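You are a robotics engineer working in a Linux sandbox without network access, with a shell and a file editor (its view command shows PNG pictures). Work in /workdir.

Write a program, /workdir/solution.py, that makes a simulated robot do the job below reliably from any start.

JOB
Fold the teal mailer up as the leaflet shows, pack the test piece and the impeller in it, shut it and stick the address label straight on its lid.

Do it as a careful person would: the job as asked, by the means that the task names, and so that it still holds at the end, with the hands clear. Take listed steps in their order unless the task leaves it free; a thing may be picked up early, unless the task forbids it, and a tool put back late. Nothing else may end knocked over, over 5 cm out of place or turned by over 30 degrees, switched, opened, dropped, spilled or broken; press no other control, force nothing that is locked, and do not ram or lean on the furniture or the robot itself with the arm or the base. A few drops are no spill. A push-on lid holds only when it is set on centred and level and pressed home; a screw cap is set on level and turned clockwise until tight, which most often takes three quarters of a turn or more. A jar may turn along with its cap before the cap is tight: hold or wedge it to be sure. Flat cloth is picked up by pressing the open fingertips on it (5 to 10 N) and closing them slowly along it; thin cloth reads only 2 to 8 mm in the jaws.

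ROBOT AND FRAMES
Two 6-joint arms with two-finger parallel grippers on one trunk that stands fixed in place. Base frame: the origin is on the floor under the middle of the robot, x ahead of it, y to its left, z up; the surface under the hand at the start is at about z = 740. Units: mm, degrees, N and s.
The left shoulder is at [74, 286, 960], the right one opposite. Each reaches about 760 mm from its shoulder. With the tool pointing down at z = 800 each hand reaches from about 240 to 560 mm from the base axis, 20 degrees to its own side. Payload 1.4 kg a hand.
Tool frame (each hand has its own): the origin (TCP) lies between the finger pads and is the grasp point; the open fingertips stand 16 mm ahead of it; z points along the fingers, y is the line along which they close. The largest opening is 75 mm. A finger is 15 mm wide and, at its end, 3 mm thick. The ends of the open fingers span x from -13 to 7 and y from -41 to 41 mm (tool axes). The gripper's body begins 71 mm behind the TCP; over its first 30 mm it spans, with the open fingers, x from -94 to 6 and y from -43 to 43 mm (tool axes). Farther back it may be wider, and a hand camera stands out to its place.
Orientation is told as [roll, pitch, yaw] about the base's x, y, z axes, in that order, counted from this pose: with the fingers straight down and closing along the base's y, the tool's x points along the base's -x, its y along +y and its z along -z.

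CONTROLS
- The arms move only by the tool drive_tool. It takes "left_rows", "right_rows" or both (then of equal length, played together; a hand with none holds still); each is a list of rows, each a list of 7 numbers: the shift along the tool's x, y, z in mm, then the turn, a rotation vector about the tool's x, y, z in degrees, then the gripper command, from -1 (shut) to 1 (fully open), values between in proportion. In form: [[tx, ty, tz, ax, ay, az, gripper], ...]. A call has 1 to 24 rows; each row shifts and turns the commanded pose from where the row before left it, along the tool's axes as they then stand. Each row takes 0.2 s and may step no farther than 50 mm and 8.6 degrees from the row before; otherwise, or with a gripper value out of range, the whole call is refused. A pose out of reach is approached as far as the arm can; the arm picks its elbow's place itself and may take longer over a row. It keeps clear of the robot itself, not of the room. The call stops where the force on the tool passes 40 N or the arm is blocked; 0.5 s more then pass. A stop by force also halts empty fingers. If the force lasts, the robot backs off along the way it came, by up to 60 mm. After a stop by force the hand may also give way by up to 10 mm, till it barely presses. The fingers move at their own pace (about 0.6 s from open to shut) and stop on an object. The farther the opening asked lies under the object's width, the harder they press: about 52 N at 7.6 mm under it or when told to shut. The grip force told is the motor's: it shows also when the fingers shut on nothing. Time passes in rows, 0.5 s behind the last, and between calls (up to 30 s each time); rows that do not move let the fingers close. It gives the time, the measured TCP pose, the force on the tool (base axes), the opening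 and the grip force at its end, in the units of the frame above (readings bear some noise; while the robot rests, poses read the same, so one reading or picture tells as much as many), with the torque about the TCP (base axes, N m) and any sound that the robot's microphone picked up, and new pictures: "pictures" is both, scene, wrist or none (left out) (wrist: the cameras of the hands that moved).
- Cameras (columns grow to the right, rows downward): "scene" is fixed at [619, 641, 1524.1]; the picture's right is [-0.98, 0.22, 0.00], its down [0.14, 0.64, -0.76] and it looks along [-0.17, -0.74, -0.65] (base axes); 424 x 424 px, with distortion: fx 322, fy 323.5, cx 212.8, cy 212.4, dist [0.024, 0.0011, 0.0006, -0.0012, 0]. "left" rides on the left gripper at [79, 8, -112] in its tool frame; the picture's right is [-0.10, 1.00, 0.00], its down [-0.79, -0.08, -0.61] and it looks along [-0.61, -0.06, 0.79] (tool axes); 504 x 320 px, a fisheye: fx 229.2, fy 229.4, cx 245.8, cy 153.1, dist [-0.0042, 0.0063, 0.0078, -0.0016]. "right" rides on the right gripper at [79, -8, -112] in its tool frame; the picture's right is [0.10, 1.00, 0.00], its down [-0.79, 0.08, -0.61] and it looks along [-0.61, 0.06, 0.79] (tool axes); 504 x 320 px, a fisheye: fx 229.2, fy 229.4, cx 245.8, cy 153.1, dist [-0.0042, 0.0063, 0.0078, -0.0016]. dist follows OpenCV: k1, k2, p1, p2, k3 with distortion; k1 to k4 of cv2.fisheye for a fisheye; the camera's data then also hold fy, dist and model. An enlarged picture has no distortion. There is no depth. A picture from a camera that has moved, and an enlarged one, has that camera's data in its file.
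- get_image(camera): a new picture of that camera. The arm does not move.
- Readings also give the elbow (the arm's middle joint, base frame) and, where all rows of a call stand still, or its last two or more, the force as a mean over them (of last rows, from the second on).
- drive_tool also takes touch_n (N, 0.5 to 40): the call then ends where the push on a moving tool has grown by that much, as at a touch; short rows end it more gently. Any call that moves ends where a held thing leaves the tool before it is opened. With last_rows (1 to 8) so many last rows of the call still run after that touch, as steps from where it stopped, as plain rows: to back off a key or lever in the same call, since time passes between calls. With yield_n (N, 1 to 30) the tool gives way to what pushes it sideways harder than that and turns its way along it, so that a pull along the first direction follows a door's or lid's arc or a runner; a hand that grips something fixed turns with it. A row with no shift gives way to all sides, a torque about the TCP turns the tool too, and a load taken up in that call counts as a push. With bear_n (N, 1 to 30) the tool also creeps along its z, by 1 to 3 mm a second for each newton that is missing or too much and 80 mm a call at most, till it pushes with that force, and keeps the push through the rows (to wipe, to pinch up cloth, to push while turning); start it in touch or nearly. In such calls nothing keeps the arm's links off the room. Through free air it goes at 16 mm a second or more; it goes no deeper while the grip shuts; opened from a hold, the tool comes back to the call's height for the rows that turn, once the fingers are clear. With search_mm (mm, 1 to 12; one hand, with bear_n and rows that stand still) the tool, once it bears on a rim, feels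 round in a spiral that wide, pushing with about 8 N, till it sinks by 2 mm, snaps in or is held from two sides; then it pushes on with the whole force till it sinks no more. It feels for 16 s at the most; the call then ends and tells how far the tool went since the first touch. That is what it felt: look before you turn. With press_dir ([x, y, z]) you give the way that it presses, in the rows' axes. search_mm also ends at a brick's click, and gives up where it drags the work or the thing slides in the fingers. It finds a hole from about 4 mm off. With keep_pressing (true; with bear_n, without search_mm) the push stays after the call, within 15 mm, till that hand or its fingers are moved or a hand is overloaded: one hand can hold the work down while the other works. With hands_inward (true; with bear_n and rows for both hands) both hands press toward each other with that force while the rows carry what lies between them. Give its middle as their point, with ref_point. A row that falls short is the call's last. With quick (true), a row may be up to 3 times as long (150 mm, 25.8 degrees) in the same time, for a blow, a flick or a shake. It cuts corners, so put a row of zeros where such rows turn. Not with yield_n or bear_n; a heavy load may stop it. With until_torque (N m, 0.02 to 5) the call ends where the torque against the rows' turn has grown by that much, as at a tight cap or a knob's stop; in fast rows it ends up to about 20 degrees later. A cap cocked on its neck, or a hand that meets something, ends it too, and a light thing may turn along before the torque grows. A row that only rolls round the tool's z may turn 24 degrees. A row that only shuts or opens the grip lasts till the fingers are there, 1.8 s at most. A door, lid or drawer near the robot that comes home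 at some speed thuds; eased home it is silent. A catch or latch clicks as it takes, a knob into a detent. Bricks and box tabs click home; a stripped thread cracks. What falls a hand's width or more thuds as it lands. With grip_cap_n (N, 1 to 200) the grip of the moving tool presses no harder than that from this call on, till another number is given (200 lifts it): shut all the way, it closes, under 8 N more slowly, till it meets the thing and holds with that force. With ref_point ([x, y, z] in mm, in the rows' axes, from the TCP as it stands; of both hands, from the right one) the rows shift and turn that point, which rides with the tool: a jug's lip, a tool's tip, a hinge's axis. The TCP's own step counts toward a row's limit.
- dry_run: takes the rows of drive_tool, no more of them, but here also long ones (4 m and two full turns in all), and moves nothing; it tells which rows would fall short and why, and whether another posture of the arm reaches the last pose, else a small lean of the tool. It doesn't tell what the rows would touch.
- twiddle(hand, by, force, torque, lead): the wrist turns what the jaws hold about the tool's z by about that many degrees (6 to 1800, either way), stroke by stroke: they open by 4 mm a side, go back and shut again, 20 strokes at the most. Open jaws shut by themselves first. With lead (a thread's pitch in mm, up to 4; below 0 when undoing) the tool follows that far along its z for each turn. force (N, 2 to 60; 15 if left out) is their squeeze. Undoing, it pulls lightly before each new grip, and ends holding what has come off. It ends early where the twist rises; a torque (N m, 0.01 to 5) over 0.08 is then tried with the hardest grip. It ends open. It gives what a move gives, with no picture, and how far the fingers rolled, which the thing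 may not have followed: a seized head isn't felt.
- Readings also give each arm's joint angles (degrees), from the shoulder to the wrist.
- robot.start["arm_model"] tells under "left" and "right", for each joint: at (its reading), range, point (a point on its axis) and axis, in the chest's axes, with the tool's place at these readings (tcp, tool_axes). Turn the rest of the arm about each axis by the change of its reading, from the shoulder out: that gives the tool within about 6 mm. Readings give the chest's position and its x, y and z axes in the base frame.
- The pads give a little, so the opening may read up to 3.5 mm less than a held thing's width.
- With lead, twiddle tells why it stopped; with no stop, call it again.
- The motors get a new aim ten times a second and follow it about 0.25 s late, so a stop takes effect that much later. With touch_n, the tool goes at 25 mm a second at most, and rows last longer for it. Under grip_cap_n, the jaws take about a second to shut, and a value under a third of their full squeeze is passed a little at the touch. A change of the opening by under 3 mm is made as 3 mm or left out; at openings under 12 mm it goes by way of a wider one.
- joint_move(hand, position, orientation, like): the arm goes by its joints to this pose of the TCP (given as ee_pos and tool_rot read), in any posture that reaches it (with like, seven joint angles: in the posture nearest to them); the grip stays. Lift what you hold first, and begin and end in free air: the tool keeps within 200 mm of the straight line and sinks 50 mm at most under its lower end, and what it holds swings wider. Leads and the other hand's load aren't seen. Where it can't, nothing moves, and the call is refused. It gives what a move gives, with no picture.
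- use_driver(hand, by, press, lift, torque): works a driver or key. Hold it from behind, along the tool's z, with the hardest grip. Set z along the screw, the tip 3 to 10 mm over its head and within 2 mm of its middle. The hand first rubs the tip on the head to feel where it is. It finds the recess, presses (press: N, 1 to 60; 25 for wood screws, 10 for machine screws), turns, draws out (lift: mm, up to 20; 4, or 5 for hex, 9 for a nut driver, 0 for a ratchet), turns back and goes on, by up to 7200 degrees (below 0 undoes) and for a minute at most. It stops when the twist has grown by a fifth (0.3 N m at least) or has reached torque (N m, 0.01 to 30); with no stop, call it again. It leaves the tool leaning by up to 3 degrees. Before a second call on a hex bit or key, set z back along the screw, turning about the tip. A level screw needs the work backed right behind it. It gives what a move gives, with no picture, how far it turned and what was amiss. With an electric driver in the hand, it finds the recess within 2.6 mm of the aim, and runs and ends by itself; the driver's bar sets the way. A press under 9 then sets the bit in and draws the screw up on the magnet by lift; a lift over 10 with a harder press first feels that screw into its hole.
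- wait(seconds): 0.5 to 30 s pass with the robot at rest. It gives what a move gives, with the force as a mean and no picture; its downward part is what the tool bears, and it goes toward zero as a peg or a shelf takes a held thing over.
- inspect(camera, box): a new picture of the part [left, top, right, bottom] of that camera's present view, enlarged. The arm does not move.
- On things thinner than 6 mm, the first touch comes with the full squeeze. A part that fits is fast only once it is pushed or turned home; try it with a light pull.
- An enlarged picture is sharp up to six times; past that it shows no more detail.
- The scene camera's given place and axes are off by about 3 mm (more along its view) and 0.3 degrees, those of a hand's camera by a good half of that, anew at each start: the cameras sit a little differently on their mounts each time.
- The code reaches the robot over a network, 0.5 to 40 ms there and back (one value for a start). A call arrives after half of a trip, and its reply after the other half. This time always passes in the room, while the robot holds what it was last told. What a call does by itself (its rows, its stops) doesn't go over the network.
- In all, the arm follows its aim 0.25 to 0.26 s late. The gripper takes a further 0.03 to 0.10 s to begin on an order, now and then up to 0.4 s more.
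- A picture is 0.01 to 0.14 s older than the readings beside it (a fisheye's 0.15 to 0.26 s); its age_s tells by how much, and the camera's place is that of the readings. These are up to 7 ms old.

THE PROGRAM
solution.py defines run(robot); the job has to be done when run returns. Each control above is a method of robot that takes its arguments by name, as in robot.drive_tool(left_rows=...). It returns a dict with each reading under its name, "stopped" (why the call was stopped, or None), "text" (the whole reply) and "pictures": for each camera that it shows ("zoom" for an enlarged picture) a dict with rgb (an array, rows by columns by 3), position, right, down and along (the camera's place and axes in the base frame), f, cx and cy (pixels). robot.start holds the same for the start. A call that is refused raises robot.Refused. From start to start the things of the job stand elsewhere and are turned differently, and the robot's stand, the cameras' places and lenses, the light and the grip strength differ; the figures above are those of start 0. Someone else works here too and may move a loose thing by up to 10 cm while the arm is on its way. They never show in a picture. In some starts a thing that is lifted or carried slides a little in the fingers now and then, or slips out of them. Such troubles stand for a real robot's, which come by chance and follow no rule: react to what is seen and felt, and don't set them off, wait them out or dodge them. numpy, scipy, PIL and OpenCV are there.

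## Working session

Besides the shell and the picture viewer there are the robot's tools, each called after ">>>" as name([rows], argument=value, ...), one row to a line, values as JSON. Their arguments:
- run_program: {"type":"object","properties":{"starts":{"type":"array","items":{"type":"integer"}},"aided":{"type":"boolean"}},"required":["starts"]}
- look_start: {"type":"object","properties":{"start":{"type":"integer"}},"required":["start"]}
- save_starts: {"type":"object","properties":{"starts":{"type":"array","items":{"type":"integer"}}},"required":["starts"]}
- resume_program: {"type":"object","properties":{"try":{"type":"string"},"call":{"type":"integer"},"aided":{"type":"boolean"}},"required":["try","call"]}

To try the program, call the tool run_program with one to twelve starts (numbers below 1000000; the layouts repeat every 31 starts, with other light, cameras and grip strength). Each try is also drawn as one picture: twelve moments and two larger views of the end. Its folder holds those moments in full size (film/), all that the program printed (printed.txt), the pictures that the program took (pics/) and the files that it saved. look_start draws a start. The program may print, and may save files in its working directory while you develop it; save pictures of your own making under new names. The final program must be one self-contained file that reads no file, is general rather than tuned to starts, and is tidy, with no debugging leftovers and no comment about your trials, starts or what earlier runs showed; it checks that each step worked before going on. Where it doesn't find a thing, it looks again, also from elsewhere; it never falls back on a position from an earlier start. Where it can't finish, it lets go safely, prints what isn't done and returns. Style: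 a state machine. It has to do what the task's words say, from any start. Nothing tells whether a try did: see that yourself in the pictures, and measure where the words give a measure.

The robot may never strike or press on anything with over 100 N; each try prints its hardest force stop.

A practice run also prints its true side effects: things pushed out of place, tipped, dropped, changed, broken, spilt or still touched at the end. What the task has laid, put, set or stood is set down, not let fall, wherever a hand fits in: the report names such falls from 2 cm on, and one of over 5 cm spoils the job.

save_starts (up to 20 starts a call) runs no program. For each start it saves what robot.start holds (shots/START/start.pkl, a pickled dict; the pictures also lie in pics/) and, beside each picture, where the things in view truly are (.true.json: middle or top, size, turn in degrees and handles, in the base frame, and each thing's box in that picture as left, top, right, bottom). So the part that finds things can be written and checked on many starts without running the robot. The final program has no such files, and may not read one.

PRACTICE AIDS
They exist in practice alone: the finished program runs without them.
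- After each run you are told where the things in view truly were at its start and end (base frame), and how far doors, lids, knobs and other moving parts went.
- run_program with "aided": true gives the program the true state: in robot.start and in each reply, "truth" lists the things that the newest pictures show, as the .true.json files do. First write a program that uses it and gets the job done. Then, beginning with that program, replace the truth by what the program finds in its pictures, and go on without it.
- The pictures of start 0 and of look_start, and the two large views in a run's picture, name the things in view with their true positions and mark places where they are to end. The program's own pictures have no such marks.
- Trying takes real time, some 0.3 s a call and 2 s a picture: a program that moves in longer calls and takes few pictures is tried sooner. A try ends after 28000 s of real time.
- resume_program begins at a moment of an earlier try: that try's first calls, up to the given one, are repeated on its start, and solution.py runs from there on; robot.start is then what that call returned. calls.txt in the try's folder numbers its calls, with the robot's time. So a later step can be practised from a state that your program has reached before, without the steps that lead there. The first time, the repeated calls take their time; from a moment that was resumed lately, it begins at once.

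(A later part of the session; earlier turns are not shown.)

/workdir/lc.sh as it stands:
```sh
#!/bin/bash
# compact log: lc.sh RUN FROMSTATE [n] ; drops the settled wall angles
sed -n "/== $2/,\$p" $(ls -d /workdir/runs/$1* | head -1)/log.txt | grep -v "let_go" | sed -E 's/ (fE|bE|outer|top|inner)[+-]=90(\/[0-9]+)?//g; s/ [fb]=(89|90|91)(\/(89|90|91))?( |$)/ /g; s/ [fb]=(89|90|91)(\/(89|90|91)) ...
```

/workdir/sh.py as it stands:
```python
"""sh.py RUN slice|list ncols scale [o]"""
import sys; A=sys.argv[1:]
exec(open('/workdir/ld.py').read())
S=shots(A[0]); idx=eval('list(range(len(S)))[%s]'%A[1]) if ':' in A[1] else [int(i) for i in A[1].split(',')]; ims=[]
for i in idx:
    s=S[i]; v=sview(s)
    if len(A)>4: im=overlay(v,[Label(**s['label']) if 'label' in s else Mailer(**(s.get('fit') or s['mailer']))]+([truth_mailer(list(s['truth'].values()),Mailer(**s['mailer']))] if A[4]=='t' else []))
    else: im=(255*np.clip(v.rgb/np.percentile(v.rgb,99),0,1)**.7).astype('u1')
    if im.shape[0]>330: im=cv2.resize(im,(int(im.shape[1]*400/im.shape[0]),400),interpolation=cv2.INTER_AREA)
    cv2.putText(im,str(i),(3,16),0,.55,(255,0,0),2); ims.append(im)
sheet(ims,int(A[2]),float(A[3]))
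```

```bash
cd /workdir; cat fin/d_mot.py
```

```text
# ------------------------------------------------------------------ motion

STIFFNESS = np.array([80, 80, 80, 10, 10, 10.0])            # N m per radian
FRICTION = np.array([0.25, 0.85, 0.55, 0.6, 0.6, 0.36])     # how far a moving joint trails its aim
PLAY = np.array([0.15, 0.05, 0, 0.03, 0.05, 0.03])
FLEX = np.array([0.15, 0.06, 0.1, 0.06, 0.075, 0.09])       # share of a joint's give that its motor misses
GAZE = unit([-0.28, 0, 1])                                  # middle of a hand camera's free view, in tool axes


class Way:
    """Where the tool's point 'at' is to be, with the opening of the jaws and the load to exert there."""

    def __init__(self, tip, R, gap=None, force=NOUGHT, at=(1, 0, 16), torque=NOUGHT):
        self.tip, self.R, self.gap, self.force, self.at, self.torque = tip, R, gap, force, np.array(at), torque
        self.p = tip - R @ at

    def but(self, shift=0, **changes):
        kept = dict(tip=self.tip + shift, R=self.R, force=self.force, at=self.at, torque=self.torque)
        return Way(**{**kept, **changes})

    def free(self, shift=0, gap=None):
        return Way(self.tip + shift, self.R, gap, at=self.at)

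    def back(self, distance, gap=None):
        return self.free(-distance * self.R[:, 2], gap)

    def jaws(self, gap, rows=3):
        """Stay here while the jaws go to that opening."""
        return [self.but(gap=gap)] * rows

    def toward(self, goal, share):
        start = self.p + self.R @ goal.at
        return Way(start + (goal.tip - start) * share,
                   self.R @ from_vector(to_vector(self.R.T @ goal.R) * share), at=goal.at)

    def wrench(self):
        return np.r_[self.force, np.cross(self.R @ self.at, self.force) / 1000 + self.torque]


def finger(R, direction, gap):
    """The tip of the finger that lies toward that direction, in tool axes."""
    return 1, np.sign(np.dot(R[:, 1], direction)) * gap / 2, 16


class Arm:
    """One arm's readings, its last command, and a model of its soft joints."""

    def __init__(self, name, start):
        self.name, self.error, self.slip = name, np.zeros(18), np.zeros(6)
        self.read(start)
        self.command, self.gap, self.load = self.reading, min(self.opening, 75), np.zeros((0, 4))
        self.halt()
        picture, (p, R) = start['pictures'][name], self.reading
        self.eye, self.eye_axes = (picture['position'] - p) @ R, R.T @ camera_axes(picture)

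    def read(self, reply):
        turn = Rotation.from_euler('xyz', reply[self.name + '_tool_rot'], degrees=True).as_matrix()
        self.reading = np.array(reply[self.name + '_ee_pos']), turn * [-1, 1, -1]
        self.opening = reply[self.name + '_finger_gap']

    def halt(self):
        """Stay here, with no push."""
        self.way, self.step = Way(*self.pose(), at=NOUGHT), (self.angles(), np.zeros(6), self.gap)

    def strain(self):
        """The motors' angles, and how far they fall short of their aim beyond friction."""
        q = inverse(self.name, *self.reading)
        return q, inverse(self.name, *self.command) - q - FRICTION * self.slip

    def angles(self):
        q, short = self.strain()
        return q - PLAY * self.slip - FLEX * short

    def pose(self):
        return true_pose(self.name, self.angles(), self.error)

    def tip(self):
        p, R = self.pose()
        return p + R @ self.way.at

    def camera(self, q, error):
        p, R = true_pose(self.name, q, error)
        turn = R @ from_vector(error[15:])
        return p + R @ error[12:15] + turn @ self.eye, turn @ self.eye_axes

    def tip_jacobian(self):
        J = jacobian(self.name, self.strain()[0])
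        return J[:3] + np.cross(J[3:].T, self.reading[1] @ self.way.at / 1000).T

    def push(self):
        """The force that the fingertip exerts."""
        return np.linalg.lstsq(self.tip_jacobian().T / (STIFFNESS * np.radians(FRICTION))[:, None],
                               self.strain()[1] / FRICTION, rcond=None)[0]

    def give(self, direction):
        """By how many mm the fingertip yields to each newton along that direction."""
        return 1000 * np.sum((direction @ self.tip_jacobian()) ** 2 * (1 + FLEX) / STIFFNESS)

    def ease(self, way):
        return margin(true_inverse(self.name, way.p, way.R, self.error))

    def joints(self, way):
        """Joint angles for a way point; near a limit of the wrist the tool leans and its tip stays."""
        R = way.R
        for _ in range(8):
            q = true_inverse(self.name, way.tip - R @ way.at, R, self.error)
            if q is None or margin(q) > 3:
                break
            R = true_pose(self.name, np.clip(q, JOINT_LOW + 4, JOINT_HIGH - 4), self.error)[1]
        if margin(q) < 0.5 or norm(to_vector(R.T @ way.R)) > 20:
            raise Snag(f'the {self.name} hand cannot reach {way.tip.round()}')
        return q

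    def balls(self, q, gap):
        """Centres and radii of the arm and of what it carries."""
        centres, radii = bulk(self.name, q, gap, self.error)
        if len(self.load):
            p, R = true_pose(self.name, q, self.error)
            return np.vstack([centres, self.load[:, :3] @ R.T + p]), np.r_[radii, self.load[:, 3]]
        return centres, radii

    def leeway(self, way):
        """How far a way point is from where the robot, going by its own readings, keeps the arm off the trunk."""
        centres, radii = bulk(self.name, self.joints(way), way.gap, np.zeros(18))
        return np.min(ROOM['trunk'].distance(centres) - radii) - 6

    def rows(self, steps):
        """Rows that lead the joints through (angles, wrench, gap) steps, allowing for friction and give."""
        rows, before = [], self.angles_wanted
        for q, wrench, gap in steps:
            self.slip = np.clip(self.slip + (q - before) / 0.15, -1, 1)
            lead = np.degrees(jacobian(self.name, q).T @ wrench / STIFFNESS) * (1 + FLEX)
            aim = np.clip(q + (FRICTION + PLAY) * self.slip + lead, JOINT_LOW + 0.5, JOINT_HIGH - 0.5)
            (p, R), (next_p, next_R) = self.command, chain(self.name, aim)[:2]
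            shift, turn = (next_p - p) @ R, to_vector(R.T @ next_R)
            share = 1 / max(1, norm(shift) / 49.9, norm(turn) / 8.55)
            rows.append([*map(float, np.r_[shift, turn] * share), float(gap / 37.5 - 1)])
            self.command, before = (p + R @ shift * share, R @ from_vector(turn * share)), q
        self.angles_wanted, self.step = before, steps[-1]
        return rows


class Rig:
    """Moves both arms and takes pictures; things holds what the arms have to keep clear of."""

    def __init__(self, robot):
        self.robot, self.arms = robot, {hand: Arm(hand, robot.start) for hand in SIDE}
        self.scene = {key: value for key, value in robot.start['pictures']['scene'].items() if key != 'rgb'}
        self.scene_error, self.things, self.spare, self.heard = np.zeros(6), dict(ROOM), 45, ''
        self.chance = np.random.default_rng(0)

    def call(self, name, **arguments):
        try:
            reply = getattr(self.robot, name)(**arguments)
        except self.robot.Refused as refusal:
            raise Snag(f'{name} was refused: {refusal}')
        if 'left_ee_pos' in reply:
            for arm in self.arms.values():
                arm.read(reply)
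        self.heard += str(reply.get('heard', ''))
        return reply

    def wait(self, seconds):
        self.call('wait', seconds=seconds)

    def settle(self):
        """Wait till the arms have stopped swinging."""
        for _ in range(6):
            before = [arm.reading[0] for arm in self.arms.values()]
            self.wait(0.5)
            if max(norm(arm.reading[0] - p) for arm, p in zip(self.arms.values(), before)) < 1:
                break

    def regain(self):
        """A stop leaves both commands unknown; a touch felt at rest sets that of the idle arm to its reading."""
        self.wait(0.5)
        for hand, arm in self.arms.items():
            creep = [0, 0, -0.3, 0, 0, 0, arm.step[2] / 37.5 - 1]
            self.call('drive_tool', touch_n=0.5, **{hand + '_rows': [creep] * 20})
        for arm in self.arms.values():
            arm.command, arm.slip = arm.reading, np.zeros(6)
            arm.angles_wanted = arm.angles()

    def play(self, steps, **options):
        """Drive the hands through their steps. Card that springs out of the jaws stops a call, but does no harm."""
        done, count = 0, len(next(iter(steps.values())))
        while done < count:
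            reply = self.call('drive_tool', **options, **{
                hand + '_rows': self.arms[hand].rows(steps[hand][done:done + 24]) for hand in steps})
            trouble = reply['stopped'] or ' '.join(str(reply[key]) for key in reply if 'reach' in key)
            if not trouble:
                done += 24
                continue
            done = min(done + int([*re.findall(r'row (\d+)', trouble), 1][0]), count) - 1
            for hand in steps:
                self.arms[hand].step = steps[hand][done]
            self.regain()
            if 'left the tool' not in trouble:
                for arm in map(self.arms.get, steps):
                    arm.gap = arm.step[2]
                    arm.halt()
                raise Snag(trouble.split(' (the readings')[0])
            for hand, arm in self.arms.items():
                if hand not in steps and arm.step[1].any():
                    self.play({hand: [arm.step] * 2})

    def go(self, paths, step=20, turn=5, **options):
        """Move each hand straight from way point to way point; the hands pass theirs together."""
        ways = {hand: self.arms[hand].way for hand in paths}
        gaps = {hand: self.arms[hand].gap for hand in paths}
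        steps = {hand: [] for hand in paths}
        for i in range(max(map(len, paths.values()))):
            legs = {hand: (ways[hand], path[min(i, len(path) - 1)]) for hand, path in paths.items()}
            count = int(0.99 + max(max(0.1, norm(b.p - a.p) / step, norm(to_vector(a.R.T @ b.R)) / turn
                                       + norm(b.force - a.force) / 5 + norm(b.torque - a.torque))
                                   for a, b in legs.values()))
            for hand, (a, b) in legs.items():
                ways[hand], gaps[hand] = b, gaps[hand] if b.gap is None else b.gap
                steps[hand] += [(self.arms[hand].joints(a.toward(b, share)),
                                 a.wrench() * (1 - share) + b.wrench() * share, gaps[hand])
                                for share in np.arange(1, count + 1) / count]
        for hand in paths:
            arm = self.arms[hand]
            arm.angles_wanted, arm.way, arm.gap = arm.joints(arm.way), ways[hand], gaps[hand]
        self.play(steps, **options)

    def press_on(self, hand, direction, goal, limit):
        """Raise the push along direction, up to limit, till the fingertip has come as far as goal."""
        arm = self.arms[hand]
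        for _ in range(3):
            short, push = direction @ (goal - arm.tip()), direction @ arm.way.force
            if short < 0.7 or push > limit - 0.5:
                break
            more = min(1.2 * short / arm.give(direction), limit - push)
            self.go({hand: [arm.way.but(force=arm.way.force + more * direction)]})

    def clearances(self, hand, postures, gap, ignore=()):
        """For each posture, the distance to the nearest thing; also the centres of the arm's balls."""
        arm, other = self.arms[hand], self.arms[OTHER[hand]]
        centres, radii = (np.array(v) for v in zip(*(arm.balls(q, gap) for q in postures)))
        points, (others, sizes) = centres.reshape(-1, 3), other.balls(other.angles(), other.gap)
        nearest = np.min([thing.distance(points) for name, thing in self.things.items() if name not in ignore], 0)
        if other.name not in ignore:
            nearest = np.minimum(nearest, (cdist(points, others) - sizes).min(1))
        return (nearest.reshape(radii.shape) - radii)[:, 8:].min(1), centres

    def clearance(self, hand, way, ignore=()):
        """The room round a hand at that way point; below 0 if it is blocked or out of reach."""
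        arm = self.arms[hand]
        if arm.ease(way) < 3:
            return -99
        return self.clearances(hand, [arm.joints(way)], arm.gap if way.gap is None else way.gap, ignore)[0][0]

    def apart(self, **ways):
        """The room between the arms with the hands at those way points."""
        (a, size_a), (b, size_b) = (arm.balls(arm.joints(ways[hand]), 0) for hand, arm in self.arms.items())
        return np.min(cdist(a, b) - size_a[:, None] - size_b)

    def route(self, hand, start, goal, gap):
        """Postures, a row apart, that lead from start to goal clear of everything."""
        ends, places = self.clearances(hand, [start, goal], gap)
        best, best_slack = None, -np.inf
        for attempt in range(120):
            size = attempt ** 0.5
            detour = size * (self.chance.normal(size=(2, 6)) * [2, 2, 2, 3, 3, 3] + [0, -2.5, -1.5, 2, 0, 0])
            corners = [start, *np.clip([start, goal] + detour, JOINT_LOW + 5, JOINT_HIGH - 5), goal]
            postures = []
            for a, b in zip(corners, corners[1:]) if attempt else [(start, goal)]:
                poses = [chain(hand, q) for q in np.linspace(a, b, 5)]
                rows = max(abs(b - a).max() / 8, *(4 * max(norm(v[0] - u[0]) / 45, norm(to_vector(u[1].T @ v[1])) / 7.5)
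                                                   for u, v in zip(poses, poses[1:])))
                paces = np.convolve(np.ones(int(rows) + 1), np.ones(3))
                postures += list(a + np.outer(np.cumsum(paces) / paces.sum(), b - a))
            room, centres = self.clearances(hand, postures, gap)
            away = norm(centres[:, None] - places, axis=-1)[..., -32:].mean(-1)
            slack = np.min(room - np.minimum(self.spare, (ends - 1 + 0.15 * away).min(1)))
            if slack > best_slack:
                best, best_slack = postures, slack
            if slack >= 0:
                break
        if best_slack < -0.6 * self.spare:
            raise Snag(f'the {hand} arm finds no free way')
        return best

    def travel(self, hand, way):
        """Go to a way point through free air."""
        arm = self.arms[hand]
        start, gap = arm.joints(arm.way), arm.gap if way.gap is None else way.gap
        postures = self.route(hand, start, arm.joints(way), max(gap, arm.gap))
        arm.angles_wanted, arm.way, arm.gap = start, way, gap
        self.play({hand: [(q, np.zeros(6), gap) for q in postures]})
        if norm(arm.tip() - way.tip) > 18:
            self.settle()
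        if norm(arm.tip() - way.tip) > 18:
            self.regain()
            self.go({name: [each.way.but()] for name, each in self.arms.items()})

    def viewing(self, hand, target, R, distance):
        """The way point from which the hand's camera has target in the middle of its free view."""
        return Way(target - distance * R @ GAZE, R, 0, at=self.arms[hand].eye)

    def face(self, hand, target, heading, pitch, distance):
        """Bring an empty hand's camera to look at target, as nearly along heading and pitch as it can."""
        arm, wanted = self.arms[hand], pointing(heading, pitch, 0)[:, 2]
        here, options = arm.angles(), []
        for turn, tilt, roll, far in itertools.product(
                range(-75, 76, 15), range(-30, 31, 15), range(0, 360, 45), (distance, distance + 70)):
            way = self.viewing(hand, target, pointing(heading + turn, pitch + tilt, roll), far)
            q = true_inverse(hand, way.p, way.R, arm.error)
            if margin(q) > 6:
                cost = 60 * norm(way.R @ GAZE - wanted) + 0.1 * abs(q - here).max() + 0.15 * far
                options.append((cost, len(options), way))
        for _, _, way in sorted(options):
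            if self.clearance(hand, way) > self.spare + 10:
                return self.travel(hand, way)
        raise Snag(f'the {hand} camera finds no place to look from')

    def scene_camera(self, picture, error):
        return picture['position'] + error[:3], from_vector(error[3:]) @ camera_axes(picture)

    def view(self, camera, target=None, radius=290):
        """A new picture; that of the scene camera is enlarged round target, if one is given."""
        if target is None or camera != 'scene':
            picture = self.call('get_image', camera=camera)['pictures'][camera]
        else:
            p = (target - self.scene['position']) @ camera_axes(self.scene)
            half = np.clip(self.scene['f'] * radius / p[2], 36, 211)
            centre = np.clip(project(self.scene, p), half, 2 * self.scene['cx'] - half - 4)
            box = np.r_[centre - half, centre + half].astype(int).tolist()
            picture = self.call('inspect', camera='scene', box=box)['pictures']['zoom']
        own = self.arms.get(camera)
        view = View(picture, *(own.camera(own.angles(), own.error) if own else
                               self.scene_camera(picture, self.scene_error)))
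        for arm in self.arms.values():
            view.hide_gripper(*arm.pose(), arm.opening, 3)
            if arm is not own:
                centres, radii = arm.balls(arm.angles(), arm.opening)
                view.hide_balls(centres[:80], radii[:80])
        return view
```

```bash
cd /workdir; python3 sh.py 101_start101 81,82,83,84 2 0.8 o; ./lc.sh 101_start101 close_side1 40 | cut -c1-220
```

```text
== close_side1
fit [77, 78] seen 0.90 box 423,65,-91 err 1.3,-1.0,0.2 
reconsider outer+ 0 509 1531 1371 1816
raise_side:1685 l tip [-91.2 0.2 20.1] err [-3.3 3.2 2.9] push [1. 0. -0.6] gap 2.3
raise_side:1686 r tip [182.3 -1.2 100.2] err [0.8 -1.2 -0.5] push [-0.2 0.2 0.5] gap 0.0
raise_side:1692 r tip [95.9 -0.8 89.4] err [-3.4 -0.8 0. ] push [-0.3 -0.5 0.2] gap 0.0
raise_side:1692 l tip [-89.8 -1.5 16.5] err [0.2 1.5 2.5] push [1.9 0.3 -9.4] gap 2.3
fit [79, 80] seen 0.65 box 422,66,-90 err 2.3,-2.2,0.2 b=88 top+=5/5 inner+=4/4 outer-=0/7
rather [18540, 8131]
roll:1711 r tip [92.1 -1.2 92.8] err [-4.9 -1.2 2.8] push [-0.1 -0.2 -0.2] gap 47.9
STOP stopped in row 18 (right hand): the held thing left the tool; the commanded pose is now th
regain play
roll:1712 r tip [95.1 -9.9 10. ] err [-0.9 -5.2 -4. ] push [0.3 0.4 -4.3] gap 18.5
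roll:1712 l tip [-88.7 -0.2 16. ] err [1.3 2.8 2. ] push [-0.2 -0.4 -8.2] gap 2.3
roll:1719 r tip [89.9 -9.8 9.6] err [-0.1 -5.8 -4.4] push [0.1 0.6 0.2] gap 8.2
roll:1720 r tip [89.9 -9.8 9.6] err [-0.1 -5.8 -4.4] push [0.2 0.5 0.4] gap 8.9
roll:1724 r tip [88.8 -10. 10.1] err [-1.2 -6.7 -2. ] push [0.3 5.1 -11.6] gap 8.9
roll:1724 r tip [88.5 -4.7 5.1] err [-1.5 -2.6 -4.3] push [0.4 6.9 -17. ] gap 9.2
roll:1725 r tip [91. -35.9 86.3] err [1. -1.9 -1.9] push [-0.1 0.2 0.1] gap 30.4
fit [81, 82] seen 0.68 box 424,66,-89 err 1.8,-0.3,0.1 top+=80 inner+=100 outer-=0/6
rather [-1270]
roll:1709 r tip [102.3 -4.5 43.1] err [-5.7 -4.5 -0.9] push [-0.5 -0.3 0.7] gap 47.9
roll:1712 r tip [96.6 -16.3 4.3] err [0.6 -11.7 -9.7] push [0.5 0.8 -3.2] gap 20.5
roll:1712 l tip [-89. 1.5 16.1] err [1. 4.5 2.1] push [0.1 -0. -9.1] gap 2.3
roll:1719 r tip [90.6 -14.7 3.9] err [0.6 -10.7 -10.1] push [0.5 0.8 2. ] gap 8.6
roll:1720 r tip [90.6 -14.6 4. ] err [0.6 -10.6 -10. ] push [0.5 0.8 1.9] gap 8.6
roll:1725 r tip [90.6 -33.1 83.7] err [0.6 0.9 -4.4] push [0.1 -0.7 1.7] gap 29.4
fit [83, 84] seen 0.69 box 425,67,-89 err 1.2,-0.8,-0.1 top+=80 inner+=100/66 outer-=0/6
rather [-1280]
roll:1709 r tip [102.8 -4.2 45.3] err [-5.2 -4.2 1.3] push [-1. -0.2 0.5] gap 47.9
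roll:1712 r tip [100.4 -17.8 4. ] err [4.4 -13.1 -10. ] push [0.3 0.5 -1.7] gap 19.8
roll:1712 l tip [-89.7 1.3 16. ] err [0.3 4.3 2. ] push [0.3 0.2 -9.6] gap 2.3
roll:1719 r tip [90.7 -15.8 4.9] err [0.7 -11.8 -9.1] push [0.5 1. 1.7] gap 8.2
roll:1720 r tip [90.8 -15.7 5. ] err [0.8 -11.7 -9. ] push [0.5 1. 1.7] gap 8.9
roll:1725 r tip [89.3 -37.1 84.3] err [-0.7 -3.1 -3.8] push [0.1 0.4 -0.1] gap 29.7
fit [85, 86] seen 0.69 box 425,67,-89 err 1.3,0.2,-0.4 top+=80 inner+=100 outer-=0/6
rather [-1225]
roll:1709 r tip [100.8 -3.6 44.4] err [-7.2 -3.6 0.4] push [1.3 -1.4 1.9] gap 48.5
roll:1712 r tip [103.2 -15.4 4.1] err [7.2 -10.7 -9.9] push [-0.1 0.1 -2. ] gap 19.8
roll:1712 l tip [-89.4 1.3 15.9] err [0.6 4.3 1.9] push [0.3 0.1 -9. ] gap 2.3
```

View /workdir/pics/m.png

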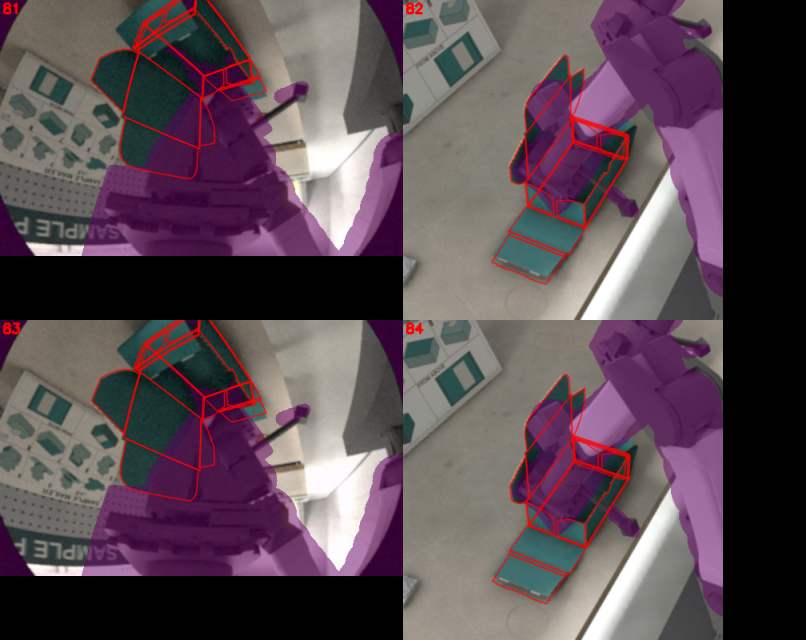

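```bash
cd /workdir; for r in 96 98 103 135 105 106 107; do for s in close_side1 close_side-1; do echo "--- $r $s"; ./lc.sh 101_start$r $s 60 | grep -E "roll:17(12|19|20|24)|seat|click|rather" | grep -v " l tip.*gap 2\.[0-9]$" | cut -c1-130 | head -12; done; done 2>&1 | head -150
```

```text
--- 96 close_side1
rather [18408, 8081]
roll:1712 r tip [90.9 -10.9 8.4] err [-5.1 -6.2 -5.6] push [1.3 0.1 -2.4] gap 20.9
roll:1719 r tip [87.8 -11.4 8.1] err [-2.2 -7.4 -5.9] push [1.2 0.1 2.9] gap 8.7
roll:1720 r tip [87.8 -11.4 8.2] err [-2.2 -7.4 -5.8] push [1.3 -0.1 3.2] gap 9.0
roll:1724 r tip [87.2 -11.7 7.4] err [-2.8 -8.4 -4.8] push [1.1 4.5 -8.8] gap 9.0
roll:1724 r tip [86.3 -9.1 5.6] err [-3.7 -7. -3.8] push [0.6 7.6 -17.5] gap 9.0
rather [1772]
seat:1734 r tip [89. -0.2 71.3] err [1. -0.2 0.3] push [-0.4 0.4 -1. ] gap 0.0
heard click, click
seat:1738 r tip [88.9 -1.6 66.3] err [0.9 -1.6 0.3] push [-1.1 1.6 -8.6] gap 0.0
seat:1739 r tip [89. 1.9 110.2] err [1. 1.9 -0.8] push [-0.1 -0.4 0.1] gap 0.0
rather [17682, 7805]
--- 96 close_side-1
rather [17682, 7805]
roll:1712 l tip [-93.5 -11.2 12.4] err [2.5 -6.6 -1.6] push [-0.8 0.2 -3.5] gap 18.6
roll:1712 r tip [90.8 -2.9 15.2] err [0.8 0.1 1.2] push [-0.1 0. -7.9] gap 8.4
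roll:1719 l tip [-88.7 -11.4 12.6] err [1.3 -7.4 -1.4] push [-0.2 1.4 -1.3] gap 8.4
roll:1720 l tip [-88.7 -11.4 12.6] err [1.3 -7.4 -1.4] push [-0.2 1.3 -1.2] gap 9.0
roll:1724 l tip [-88.5 -11.5 11.3] err [1.5 -8.2 -0.8] push [-0.2 5.7 -12.6] gap 9.0
heard click, click
roll:1724 l tip [-88.3 -7.6 3.8] err [1.7 -5.5 -5.6] push [-0.5 6.8 -16. ] gap 9.3
--- 98 close_side1
rather [19634, 7650]
roll:1712 r tip [91.4 -6.6 12.2] err [-4.6 -1.9 -1.8] push [0.9 -0.1 -3.6] gap 21.8
roll:1719 r tip [87.9 -6.5 11.7] err [-2.1 -2.5 -2.3] push [0.6 -0.2 1.4] gap 8.5
roll:1720 r tip [87.9 -6.5 11.7] err [-2.1 -2.5 -2.3] push [0.6 -0.2 1.4] gap 8.5
roll:1724 r tip [86.4 -6.6 12.5] err [-3.6 -3.3 0.4] push [0.4 4.8 -11.3] gap 8.5
roll:1724 r tip [86. -4.9 13. ] err [-4. -2.8 3.7] push [-0.1 8.1 -20.2] gap 8.5
roll:1724 r tip [85.5 -5.2 12.8] err [-4.5 -4.2 6.2] push [-0.3 11. -27.7] gap 8.5
rather [1795]
seat:1734 r tip [89.7 -0.1 69.1] err [1.7 -0.1 -1.9] push [-0.2 -0.1 0.2] gap 0.0
heard click, click
seat:1738 r tip [87.1 -0. 67.5] err [-0.9 -0. 1.5] push [-1. 1.5 -9. ] gap 0.0
seat:1739 r tip [87.9 1.2 111.2] err [-0.1 1.2 0.2] push [-0.1 -0. -0.9] gap 0.0
--- 98 close_side-1
rather [17037, 7779]
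roll:1712 l tip [-93.6 -8.8 13. ] err [2.4 -4.1 -1. ] push [-0.4 1. -6.1] gap 21.0
roll:1712 r tip [90.7 -2.8 14.2] err [0.7 0.2 0.2] push [-0.3 0.3 -9.3] gap 8.5
roll:1719 l tip [-89.5 -8.9 12.8] err [0.5 -4.9 -1.2] push [-0. 1.1 -1.2] gap 8.5
roll:1720 l tip [-89.5 -8.9 12.8] err [0.5 -4.9 -1.2] push [-0. 1.1 -1.2] gap 9.0
roll:1724 l tip [-89.6 -8.6 11.4] err [0.4 -5.3 -0.8] push [-0.1 5.2 -12. ] gap 9.0
heard click, click
roll:1724 l tip [-89.2 -4.7 4. ] err [0.8 -2.6 -5.4] push [-0.6 6.5 -15.4] gap 9.0
--- 103 close_side1
rather [17651, 7831]
roll:1712 r tip [91. -11.2 13.6] err [-5. -6.5 -0.4] push [1. 0.8 -4.4] gap 21.8
roll:1719 r tip [87.8 -10.8 13.6] err [-2.2 -6.8 -0.4] push [0.4 0.9 -0.4] gap 8.6
roll:1720 r tip [87.8 -10.8 13.6] err [-2.2 -6.8 -0.4] push [0.4 0.9 -0.4] gap 9.0
roll:1724 r tip [87.3 -11.5 13.2] err [-2.7 -8.2 1.1] push [0.3 5.6 -12.3] gap 9.0
heard click, click
roll:1724 r tip [86.8 -9.6 9.3] err [-3.2 -7.5 -0. ] push [0.2 8.2 -19.5] gap 9.2
rather [18505, 7248]
roll:1712 l tip [-91.5 -6.1 14.7] err [4.5 -1.5 0.7] push [-0.9 0.2 -4.7] gap 21.4
roll:1712 r tip [91.1 -8.1 15.1] err [1.1 -5.1 1.1] push [-0.3 1.2 -10.2] gap 8.4
roll:1719 l tip [-88. -5.2 15.4] err [2. -1.2 1.4] push [-0.3 0.4 -0.8] gap 8.6
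roll:1720 l tip [-88. -5.2 15.4] err [2. -1.2 1.4] push [-0.3 0.4 -0.8] gap 8.6
--- 103 close_side-1
rather [18505, 7248]
roll:1712 l tip [-91.5 -6.1 14.7] err [4.5 -1.5 0.7] push [-0.9 0.2 -4.7] gap 21.4
roll:1712 r tip [91.1 -8.1 15.1] err [1.1 -5.1 1.1] push [-0.3 1.2 -10.2] gap 8.4
roll:1719 l tip [-88. -5.2 15.4] err [2. -1.2 1.4] push [-0.3 0.4 -0.8] gap 8.6
roll:1720 l tip [-88. -5.2 15.4] err [2. -1.2 1.4] push [-0.3 0.4 -0.8] gap 8.6
roll:1724 l tip [-88. -4.9 14.9] err [2. -1.7 2.8] push [-0.1 5.2 -12.6] gap 8.6
roll:1724 l tip [-87.3 -1.4 14.8] err [2.7 0.7 5.4] push [0.6 8.9 -22.2] gap 8.4
roll:1724 l tip [-87.4 -1.9 13. ] err [2.6 -0.9 6.4] push [0.7 11.6 -28.8] gap 8.4
rather [-1055]
roll:1712 l tip [-95.2 -17.6 4.6] err [0.8 -13. -9.4] push [-0.8 0.6 -2.7] gap 19.7
roll:1712 r tip [89.6 -7.1 15.6] err [-0.4 -4.1 1.6] push [-0.3 1.3 -10.6] gap 8.4
roll:1719 l tip [-89.3 -8.7 10.3] err [0.7 -4.7 -3.7] push [-0.3 0.6 0.3] gap 8.4
--- 135 close_side1
rather [18442, 8259]
roll:1712 r tip [91.8 -7.7 11.8] err [-4.2 -3. -2.2] push [0.9 -0.1 -3. ] gap 19.9
roll:1719 r tip [87.4 -8.1 10.8] err [-2.6 -4.1 -3.2] push [0.8 -0.1 1.6] gap 8.6
roll:1720 r tip [87.4 -8.1 10.8] err [-2.6 -4.1 -3.2] push [0.8 -0.1 1.6] gap 9.0
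roll:1724 r tip [86.4 -8.7 11.2] err [-3.6 -5.4 -0.9] push [0.5 5. -11.3] gap 9.0
heard click, click
roll:1724 r tip [85.6 -5.5 5.8] err [-4.4 -3.4 -3.6] push [0.5 7.4 -17.9] gap 9.4
rather [19514, 8010]
roll:1712 l tip [-95.1 -9.1 12.1] err [0.9 -4.4 -1.9] push [-0.5 0.2 -3.9] gap 20.7
roll:1712 r tip [88.2 -5.3 18.2] err [-1.8 -2.3 4.2] push [-0.3 1.2 -10.3] gap 8.6
roll:1719 l tip [-91.3 -8.5 12. ] err [-1.3 -4.5 -2. ] push [0.1 0.3 0.4] gap 8.6
roll:1720 l tip [-91.5 -8.4 12.1] err [-1.5 -4.4 -1.9] push [0.1 0.3 0.4] gap 9.0
--- 135 close_side-1
rather [19514, 8010]
roll:1712 l tip [-95.1 -9.1 12.1] err [0.9 -4.4 -1.9] push [-0.5 0.2 -3.9] gap 20.7
roll:1712 r tip [88.2 -5.3 18.2] err [-1.8 -2.3 4.2] push [-0.3 1.2 -10.3] gap 8.6
roll:1719 l tip [-91.3 -8.5 12. ] err [-1.3 -4.5 -2. ] push [0.1 0.3 0.4] gap 8.6
roll:1720 l tip [-91.5 -8.4 12.1] err [-1.5 -4.4 -1.9] push [0.1 0.3 0.4] gap 9.0
roll:1724 l tip [-92.1 -7.7 12. ] err [-2.1 -4.5 -0.2] push [0.2 5. -11.9] gap 9.0
heard click, click
roll:1724 l tip [-91.4 -3. 4.3] err [-1.4 -0.9 -5.1] push [-0. 5.9 -14.3] gap 9.4
--- 105 close_side1
rather [19687, 7935]
roll:1712 r tip [90.2 -6.4 14.4] err [-5.8 -1.7 0.4] push [0.8 0.5 -5.1] gap 21.4
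roll:1719 r tip [86.2 -6.6 14. ] err [-3.8 -2.6 -0. ] push [0.3 0.7 -0.9] gap 8.6
roll:1720 r tip [86.2 -6.7 14. ] err [-3.8 -2.7 -0. ] push [0.4 0.5 -0.4] gap 9.1
roll:1724 r tip [85.5 -6.2 14.4] err [-4.5 -2.9 2.3] push [0.2 5.1 -12.3] gap 9.1
heard click, click
roll:1724 r tip [84.8 -4.8 12.5] err [-5.2 -2.7 3.2] push [0.1 7.8 -19.4] gap 9.2
rather [17321, 7594]
roll:1712 l tip [-93.8 -3.9 16.2] err [2.2 0.8 2.2] push [-0.3 0.7 -5.8] gap 21.5
roll:1712 r tip [91.6 -5.2 16.5] err [1.6 -2.2 2.5] push [-0.6 0.9 -10.5] gap 8.5
roll:1719 l tip [-90.4 -4.3 15.4] err [-0.4 -0.3 1.4] push [0.1 0.3 -0.6] gap 8.4
roll:1720 l tip [-90.4 -4.3 15.4] err [-0.4 -0.3 1.4] push [0.1 0.3 -0.7] gap 9.0
--- 105 close_side-1
rather [17321, 7594]
roll:1712 l tip [-93.8 -3.9 16.2] err [2.2 0.8 2.2] push [-0.3 0.7 -5.8] gap 21.5
roll:1712 r tip [91.6 -5.2 16.5] err [1.6 -2.2 2.5] push [-0.6 0.9 -10.5] gap 8.5
roll:1719 l tip [-90.4 -4.3 15.4] err [-0.4 -0.3 1.4] push [0.1 0.3 -0.6] gap 8.4
roll:1720 l tip [-90.4 -4.3 15.4] err [-0.4 -0.3 1.4] push [0.1 0.3 -0.7] gap 9.0
roll:1724 l tip [-91.9 -3.3 15.3] err [-1.9 -0.1 3.2] push [0.4 5.1 -12.8] gap 9.0
heard click, click
roll:1724 l tip [-91. 1.9 7.4] err [-1. 4. -1.9] push [0.1 6.2 -16.2] gap 9.3
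--- 106 close_side1
rather [16220, 7534]
roll:1712 r tip [92.6 -3.6 15.3] err [-3.4 1.1 1.3] push [0.6 -0.2 -3.7] gap 21.8
heard click, click
roll:1719 r tip [89.4 -4.6 14.8] err [-0.6 -0.6 0.8] push [-0.1 0.4 -0.6] gap 8.7
roll:1720 r tip [89.4 -4.6 14.8] err [-0.6 -0.6 0.8] push [-0.1 0.4 -0.6] gap 8.7
rather [17026, 7436]
roll:1712 l tip [-92. -10.5 13.2] err [4. -5.8 -0.8] push [-1.2 0.3 -4.2] gap 21.7
roll:1712 r tip [92.6 -1.1 14.3] err [2.6 1.9 0.3] push [-0.6 0.2 -9.4] gap 8.5
roll:1719 l tip [-89.4 -10.4 13.7] err [0.6 -6.4 -0.3] push [-0.5 0.6 -0.1] gap 8.7
roll:1720 l tip [-89.4 -10.3 13.1] err [0.6 -6.3 -0.9] push [-0.7 0. 1.1] gap 9.1
roll:1724 l tip [-89.7 -9.8 11.5] err [0.3 -6.5 -0.6] push [-0.5 4.4 -10.2] gap 9.1
heard click, click
--- 106 close_side-1
rather [17026, 7436]
roll:1712 l tip [-92. -10.5 13.2] err [4. -5.8 -0.8] push [-1.2 0.3 -4.2] gap 21.7
roll:1712 r tip [92.6 -1.1 14.3] err [2.6 1.9 0.3] push [-0.6 0.2 -9.4] gap 8.5
roll:1719 l tip [-89.4 -10.4 13.7] err [0.6 -6.4 -0.3] push [-0.5 0.6 -0.1] gap 8.7
roll:1720 l tip [-89.4 -10.3 13.1] err [0.6 -6.3 -0.9] push [-0.7 0. 1.1] gap 9.1
roll:1724 l tip [-89.7 -9.8 11.5] err [0.3 -6.5 -0.6] push [-0.5 4.4 -10.2] gap 9.1
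heard click, click
roll:1724 l tip [-89.3 -8.2 7.8] err [0.7 -6. -1.6] push [-0.3 7.4 -17.7] gap 9.1
--- 107 close_side1
rather [19046, 8495]
roll:1712 r tip [91.9 -6.7 12.1] err [-4.1 -2. -1.9] push [0.8 0.2 -3.9] gap 21.8
roll:1719 r tip [88.2 -7.1 11.5] err [-1.8 -3.1 -2.5] push [0.4 0.5 0.3] gap 8.2
roll:1720 r tip [88.1 -7.1 11.5] err [-1.9 -3.1 -2.5] push [0.4 0.5 0.3] gap 8.9
roll:1724 r tip [87.3 -7.1 12.1] err [-2.7 -3.8 -0.1] push [0.3 5.2 -12. ] gap 8.9
heard click, click
roll:1724 r tip [87.1 -2.7 5.7] err [-2.9 -0.6 -3.7] push [0.4 7. -17.1] gap 9.2
rather [16604, 7134]
roll:1712 l tip [-91.3 -6.7 16.9] err [4.7 -2. 2.9] push [-0.7 1.3 -7.3] gap 21.8
roll:1712 r tip [91.6 -4.9 16. ] err [1.6 -1.9 2. ] push [-0.6 1. -10.8] gap 8.6
roll:1719 l tip [-88.1 -6. 16.5] err [1.9 -2. 2.5] push [-0. 1.3 -2.7] gap 8.6
roll:1720 l tip [-88.1 -6. 16.5] err [1.9 -2. 2.5] push [-0.1 1.2 -2.4] gap 9.2
--- 107 close_side-1
```

```bash
cd /workdir; cat fin/b_card.py; cat dev_tail.py | head -120
```

```text
# ------------------------------------------------------- mailer and label

SIGN = {1: '+', -1: '-'}
HAND = {1: 'right', -1: 'left'}


class Panel:
    """A flat piece, hinged to its parent along a line through hinge."""

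    def __init__(self, corners, parent=None, hinge=(0, 0), axis=EX):
        self.parent, self.hinge, self.axis = parent, np.array([*hinge, 1.5]), axis
        corners = np.array(corners, float)
        sides = np.roll(corners, -1, 0) - corners
        rim = [(a + side * k / count, side / count) for a, side in zip(corners, sides)
               for count in [int(norm(side) / 7) + 1] for k in range(count)]
        self.rim, self.along = (np.pad(np.array(v), ((0, 0), (0, 1))) for v in zip(*rim))
        hull = cv2.convexHull(corners.astype('f4'))[:, 0]
        self.normals = np.array([unit([dy, -dx]) for dx, dy in np.roll(hull, -1, 0) - hull])
        self.offsets = np.sum(hull * self.normals, 1)


def mirrored(half):
    return half + [(-x, y) for x, y in half[::-1]]


def mailer_panels():
    panels = {
        'floor': Panel(mirrored([(93.3, -56.5), (93.3, 56.5)])),
        'front': Panel(mirrored([(2, -109.6), (6, -111.2), (9.5, -115), (11, -120.1), (91, -120.1), (91, -56.5)]),
                       'floor', (0, -56.5), -EX),
        'back': Panel(mirrored([(91, 56.5), (91, 119.5)]), 'floor', (0, 56.5)),
        'lid': Panel(mirrored([(83.5, 119.5), (83.5, 229)]), 'back', (0, 119.5)),
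        'flap': Panel(mirrored([(78, 229), (78, 265.5), (76.4, 273.7), (71.9, 280.7), (64.5, 285.9), (56, 287.6)]),
                      'lid', (0, 229))}
    ear = [(90, 60), (139.5, 60), (143.3, 64), (143.3, 102), (119, 116), (90, 118.3)]
    inner = [(225.5, 17), (227, 18), (227, 41), (225.5, 42), (225.5, 51), (163.1, 54)]
    wing = [(82.2, 123), (95, 125.4), (100.3, 127.8), (109.5, 134.2), (118.5, 143.1), (130, 158.3),
            (137, 169.5), (137, 204.5), (82.2, 224)]
    for s, sign in SIGN.items():
        for name, parent, crease, corners in (
                ('front ear', 'front', 90, [(x, -y) for x, y in ear[::-1]]),
                ('back ear', 'back', 90, ear),
                ('outer', 'floor', 93.3, [(93.3, -58.4), (156.3, -58.4), (156.3, 58.4), (93.3, 58.4)]),
                ('top', 'outer' + sign, 156.3, [(156.3, -56), (163.1, -54), (163.1, 54), (156.3, 56)]),
                ('inner', 'top' + sign, 163.1, [(x, -y) for x, y in inner[::-1]] + inner),
                ('wing', 'lid', 82.2, wing)):
            panels[name + sign] = Panel([(s * x, y) for x, y in corners[::s]], parent, (s * crease, 0), -s * EY)
    return panels


class Sheet:
    """Hinged panels; the state holds the place of the first and the angle of each other one."""
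    panels, thickness = {}, 0

    def __init__(self, **state):
        self.state = {**dict.fromkeys(['x', 'y', 'yaw', 'pitch', 'roll', *self.panels], 0.0), 'z': TABLE, **state}

    def __getitem__(self, name):
        return self.state[name]

    def but(self, **state):
        return type(self)(**{**self.state, **state})

    @property
    def origin(self):
        return np.array([self['x'], self['y'], self['z']])

    @property
    def axes(self):
        return rot(EZ, self['yaw']) @ rot(EX, self['pitch']) @ rot(EY, self['roll'])

    def point(self, *p):
        return self.origin + self.axes @ p

    def frames(self):
        """For each panel, the turn and shift from the flat pattern into the room."""
        out = {}
        for name, panel in self.panels.items():
            R, t = out[panel.parent] if panel.parent else (self.axes, self.origin)
            fold = rot(panel.axis, self[name])
            out[name] = R @ fold, t + R @ (panel.hinge - fold @ panel.hinge)
        return out

    def rims(self, eye):
        """For each panel, points round the face turned to eye, and the steps between them."""
        return [(panel.rim @ R.T + t + R[:, 2] * self.thickness * (np.dot(eye - t, R[:, 2]) > 1.5), panel.along @ R.T)
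                for panel, (R, t) in zip(self.panels.values(), self.frames().values())]

    def distance(self, points):
        nearest = np.full(len(points), np.inf)
        for panel, (R, t) in zip(self.panels.values(), self.frames().values()):
            p = (points - t) @ R
            beyond = np.maximum((p[:, :2] @ panel.normals.T - panel.offsets).max(1), 0)
            nearest = np.minimum(nearest, np.hypot(beyond, p[:, 2] - 1.5) - 1.5)
        return nearest


class Mailer(Sheet):
    panels, thickness, colour = mailer_panels(), 3, 'teal'

    def aimed(self, side, heading, pitch, roll):
        """Tool axes for the hand at that side; heading 0 is toward the lid, 90 toward the middle."""
        return pointing(self['yaw'] + 90 + side * heading, pitch, -side * roll)


class Label(Sheet):
    """The barcode end, which overhangs the feeder, is at y = -45."""
    panels, colour = {'label': Panel(mirrored([(30, -45), (30, 45)]))}, 'white'


def crease_moment(angle, length):
    """What it takes to hold a fresh crease at that angle."""
    return 3.6e-5 * length * np.clip(max(13, 0.48 * angle), 0, max(angle, 0))




# ================= development harness =================
import pickle,base64,traceback,time,zlib,sys
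np.set_printoptions(precision=1,suppress=True,linewidth=220)
TRUE={'front':'front wall','back':'back wall','lid':'lid','flap':'tuck flap'}
for _n,_s in (('+','right '),('-','left ')):
    TRUE.update({k+_n:_s+v for k,v in {'front ear':'front ear','back ear':'back ear','outer':'outer wall','top':'wall top','inner':'inner wall','wing':'lid wing'}.items()})
COUNT={}; JOINTS=[]; TRUTH={}; FRESH=set(); SHOTS=[]; MARKS={}; LOG=[]; D=dict(calls=0,t=0,state='')
def log(*a): LOG.append(f"[{D['calls']} {D['t']:.0f}s] "+' '.join(str(x) for x in a))
_print=print
def print(*a): log('PRINT',*a); _print(*a)
def _note(r):
    for t in r.get('truth') or []: k=t['name'].replace('teal mailer ',''); TRUTH[k]=t; FRESH.add(k)
_call=Rig.call
def call(self,name,**k):
    D['calls']+=1
    if name=='drive_tool': FRESH.clear()
    r=_call(self,name,**k); _note(r); D['t']=r.get('time_s',D['t'])
    if r.get('heard'): log('heard',r['heard'])
    if r.get('stopped') and 'as was asked' not in r['stopped']: log('STOP',r['stopped'][:90])
    if any('reach' in k for k in r): log('SHORT',[r[k] for k in r if 'reach' in k])
    return r
Rig.call=call
_view=Rig.view
def view(self,camera,*a,**k):
    v=_view(self,camera,*a,**k); v.n=len(SHOTS)
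    SHOTS.append(dict(pic={**v.picture,'rgb':cv2.imencode('.png',v.picture['rgb'])[1]},eye=v.eye,axes=v.axes,hidden=cv2.imencode('.png',v.hidden)[1],name=camera,state=D['state'],call=D['calls'],truth={k:TRUTH[k] for k in FRESH},
        q={h:a.angles() for h,a in self.arms.items()},pose={h:a.pose() for h,a in self.arms.items()},gap={h:a.opening for h,a in self.arms.items()},mailer=self.things['mailer'].state if 'mailer' in self.things else None))
    return v
Rig.view=view
def truth_line(m):
    t=TRUTH.get('teal mailer'); out=''
    if t and 'teal mailer' in FRESH: out=f"box {t['centre'][0]:.0f},{t['centre'][1]:.0f},{t['yaw']:.0f} tilt {t['tilt']} err {m['x']-t['centre'][0]:.1f},{m['y']-t['centre'][1]:.1f},{wrap(m['yaw']-t['yaw']):.1f} "
    return out+' '.join(f"{k.replace(' ear','E').replace('ront','').replace('ack','')}={m[k]:.0f}"+(f"/{TRUTH[v]['now']:.0f}" if v in FRESH else '') for k,v in TRUE.items() if abs(m[k])>2.5 or (v in FRESH and abs(TRUTH[v]['now'])>2.5))
def show(job,hand,tag=''):
    a=job.arms[hand]; m=job.mailer; M=m.axes; p=a.tip()
    log('   ',tag,hand[0],'tip',(p-m.origin)@M,'err',(p-a.way.tip)@M,'push',a.push()@M,'gap',a.opening)
_fit=fit
def fit(sheet,views,sigma,search=True):
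    out=_fit(sheet,views,sigma,search)
    if D['state']!='calibrate' and isinstance(sheet,Mailer):
        log('   fit',[getattr(v,'n',0) for v in views],f'seen {out[2]:.2f}',truth_line(out[0])); SHOTS[-1]['fit']=out[0].state
        for v in views: SHOTS[v.n]['fit']=out[0].state
    if isinstance(sheet,Label) and D['state'] in('aim_label','smooth'):
        L=out[0]; t=TRUTH.get('address label'); x=TRUTH.get('teal mailer')
        log('   label fit',f'seen {out[2]:.2f}',L.origin,f"yaw {L['yaw']:.1f} pitch {L['pitch']:.0f}",t and f"true {t['centre']} {t['yaw']} {t['tilt']} {t['foot_top_z']} in box {rot(EZ,-x['yaw'])@(np.array(t['centre'])-x['centre'])} {wrap(t['yaw']-x['yaw'])}")
        for v in views: SHOTS[v.n]['label']=L.state
    return out
_play=Rig.play
def play(self,steps,**k):
    try:
        _play(self,steps,**k)
        for h in steps: a=self.arms[h]; JOINTS.append((D['state'],D['calls'],h,a.angles_wanted,a.angles()-a.angles_wanted,a.slip,steps[h][-1][1],a.tip()-a.way.tip,traceback.extract_stack()[-2].name))
    except Snag: log('   stopped at',{h:a.angles() for h,a in self.arms.items()}); raise
Rig.play=play
_rg=Rig.regain
def regain(self): log('   regain',traceback.extract_stack()[-2].name); _rg(self)
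Rig.regain=regain
_go=Rig.go
def go(self,paths,*a,**k):
    f=traceback.extract_stack()[-2]
    COUNT[f.name]=COUNT.get(f.name,0)+1
    for key,extra in ((f'{f.name}#{COUNT[f.name]}',0),(f'{f.name}#{COUNT[f.name]}!',1)):
        if key in INJECT:
            if extra: self.let_go(*SIDE)
            raise Snag('injected '+key)
    if f.name in SLOW or f'{f.name}:{f.lineno}' in SLOW:
        for i in range(max(map(len,paths.values()))):
            _go(self,{h:[p[min(i,len(p)-1)]] for h,p in paths.items()},*a,**k)
            for h in paths: show(self,h,f'{f.name}:{f.lineno}.{i}')
            for c in CAMS: self.view(c,self.mailer.point(0,20,40),200)
            log('      shot',len(SHOTS)-1,truth_line(self.mailer))
        return
    try: _go(self,paths,*a,**k)
    finally:
        f=traceback.extract_stack()[-2]
        for h in paths: show(self,h,f'{f.name}:{f.lineno}')
Rig.go=go
_ld=LabelGrip.load
def load(self): log('   grip',self.x,self.axes[:,1:].T.ravel(),self.bend); return _ld(self)
LabelGrip.load=load
_ro=Job.rather
def rather(self,*states):
    cost=overlap(self.mailer,self.views); log('   rather',[round(cost(self.mailer.but(**s))-cost(self.mailer)) for s in states]); return _ro(self,*states)
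Job.rather=rather
_rc=Job.reconsider
def reconsider(self,*groups):
    cost=overlap(self.mailer,self.views); c=cost(self.mailer)
    log('   reconsider',' | '.join(f"{list(g[0])[0]} "+' '.join(f'{round(cost(self.mailer.but(**s))-c)}' for s in g) for g in groups)); return _rc(self,*groups)
Job.reconsider=reconsider
if 'drag' in INJECT:
    _pk=Job.park
    def park(self):
        if 'd' not in COUNT:
            COUNT['d']=1
            for n in PARTS[::-1]: self.drag(n); self.part(n)
        return _pk(self)
    Job.park=park
_seek=Job.seek
def seek(self,name,*a):
    f=_seek(self,name,*a); t=TRUTH.get(name.replace('label','address label'))
    if t: log('   seek',name,f.origin,'err',f.origin[:2]-t['centre'][:2],'yaw',round(f['yaw'] if name=='label' else f.yaw),t['yaw'])
    return f
Job.seek=seek
def _wrap(name):
    f=getattr(Job,name)
    def g(self,*a,**k):
        if D['state']: return f(self,*a,**k)
        D['state']=name; key=name+''.join(str(x) for x in a).replace(' ',''); MARKS.setdefault(key+('' if key not in MARKS else '_%d'%sum(k.startswith(key) for k in MARKS)),pickle.dumps((D['calls'],a,{k:v for k,v in self.__dict__.items() if k not in('robot','views')}))); log('==',key); t=time.process_time()
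        if key==STOP: raise KeyboardInterrupt
        try: return f(self,*a,**k)
        finally:
            D['state']=''
            if 'mailer' in self.things: log('   end',f'cpu {time.process_time()-t:.0f}',truth_line(self.mailer))
    setattr(Job,name,g)
for _n in {s[0] for s in STATES}|{'rethink'}: _wrap(_n)
import types
_m=types.ModuleType('devsol'); sys.modules['devsol']=_m
for _c in [c for c in list(globals().values()) if isinstance(c,type) and c.__module__==Rig.__module__]: _c.__module__='devsol'; setattr(_m,_c.__name__,_c)
```

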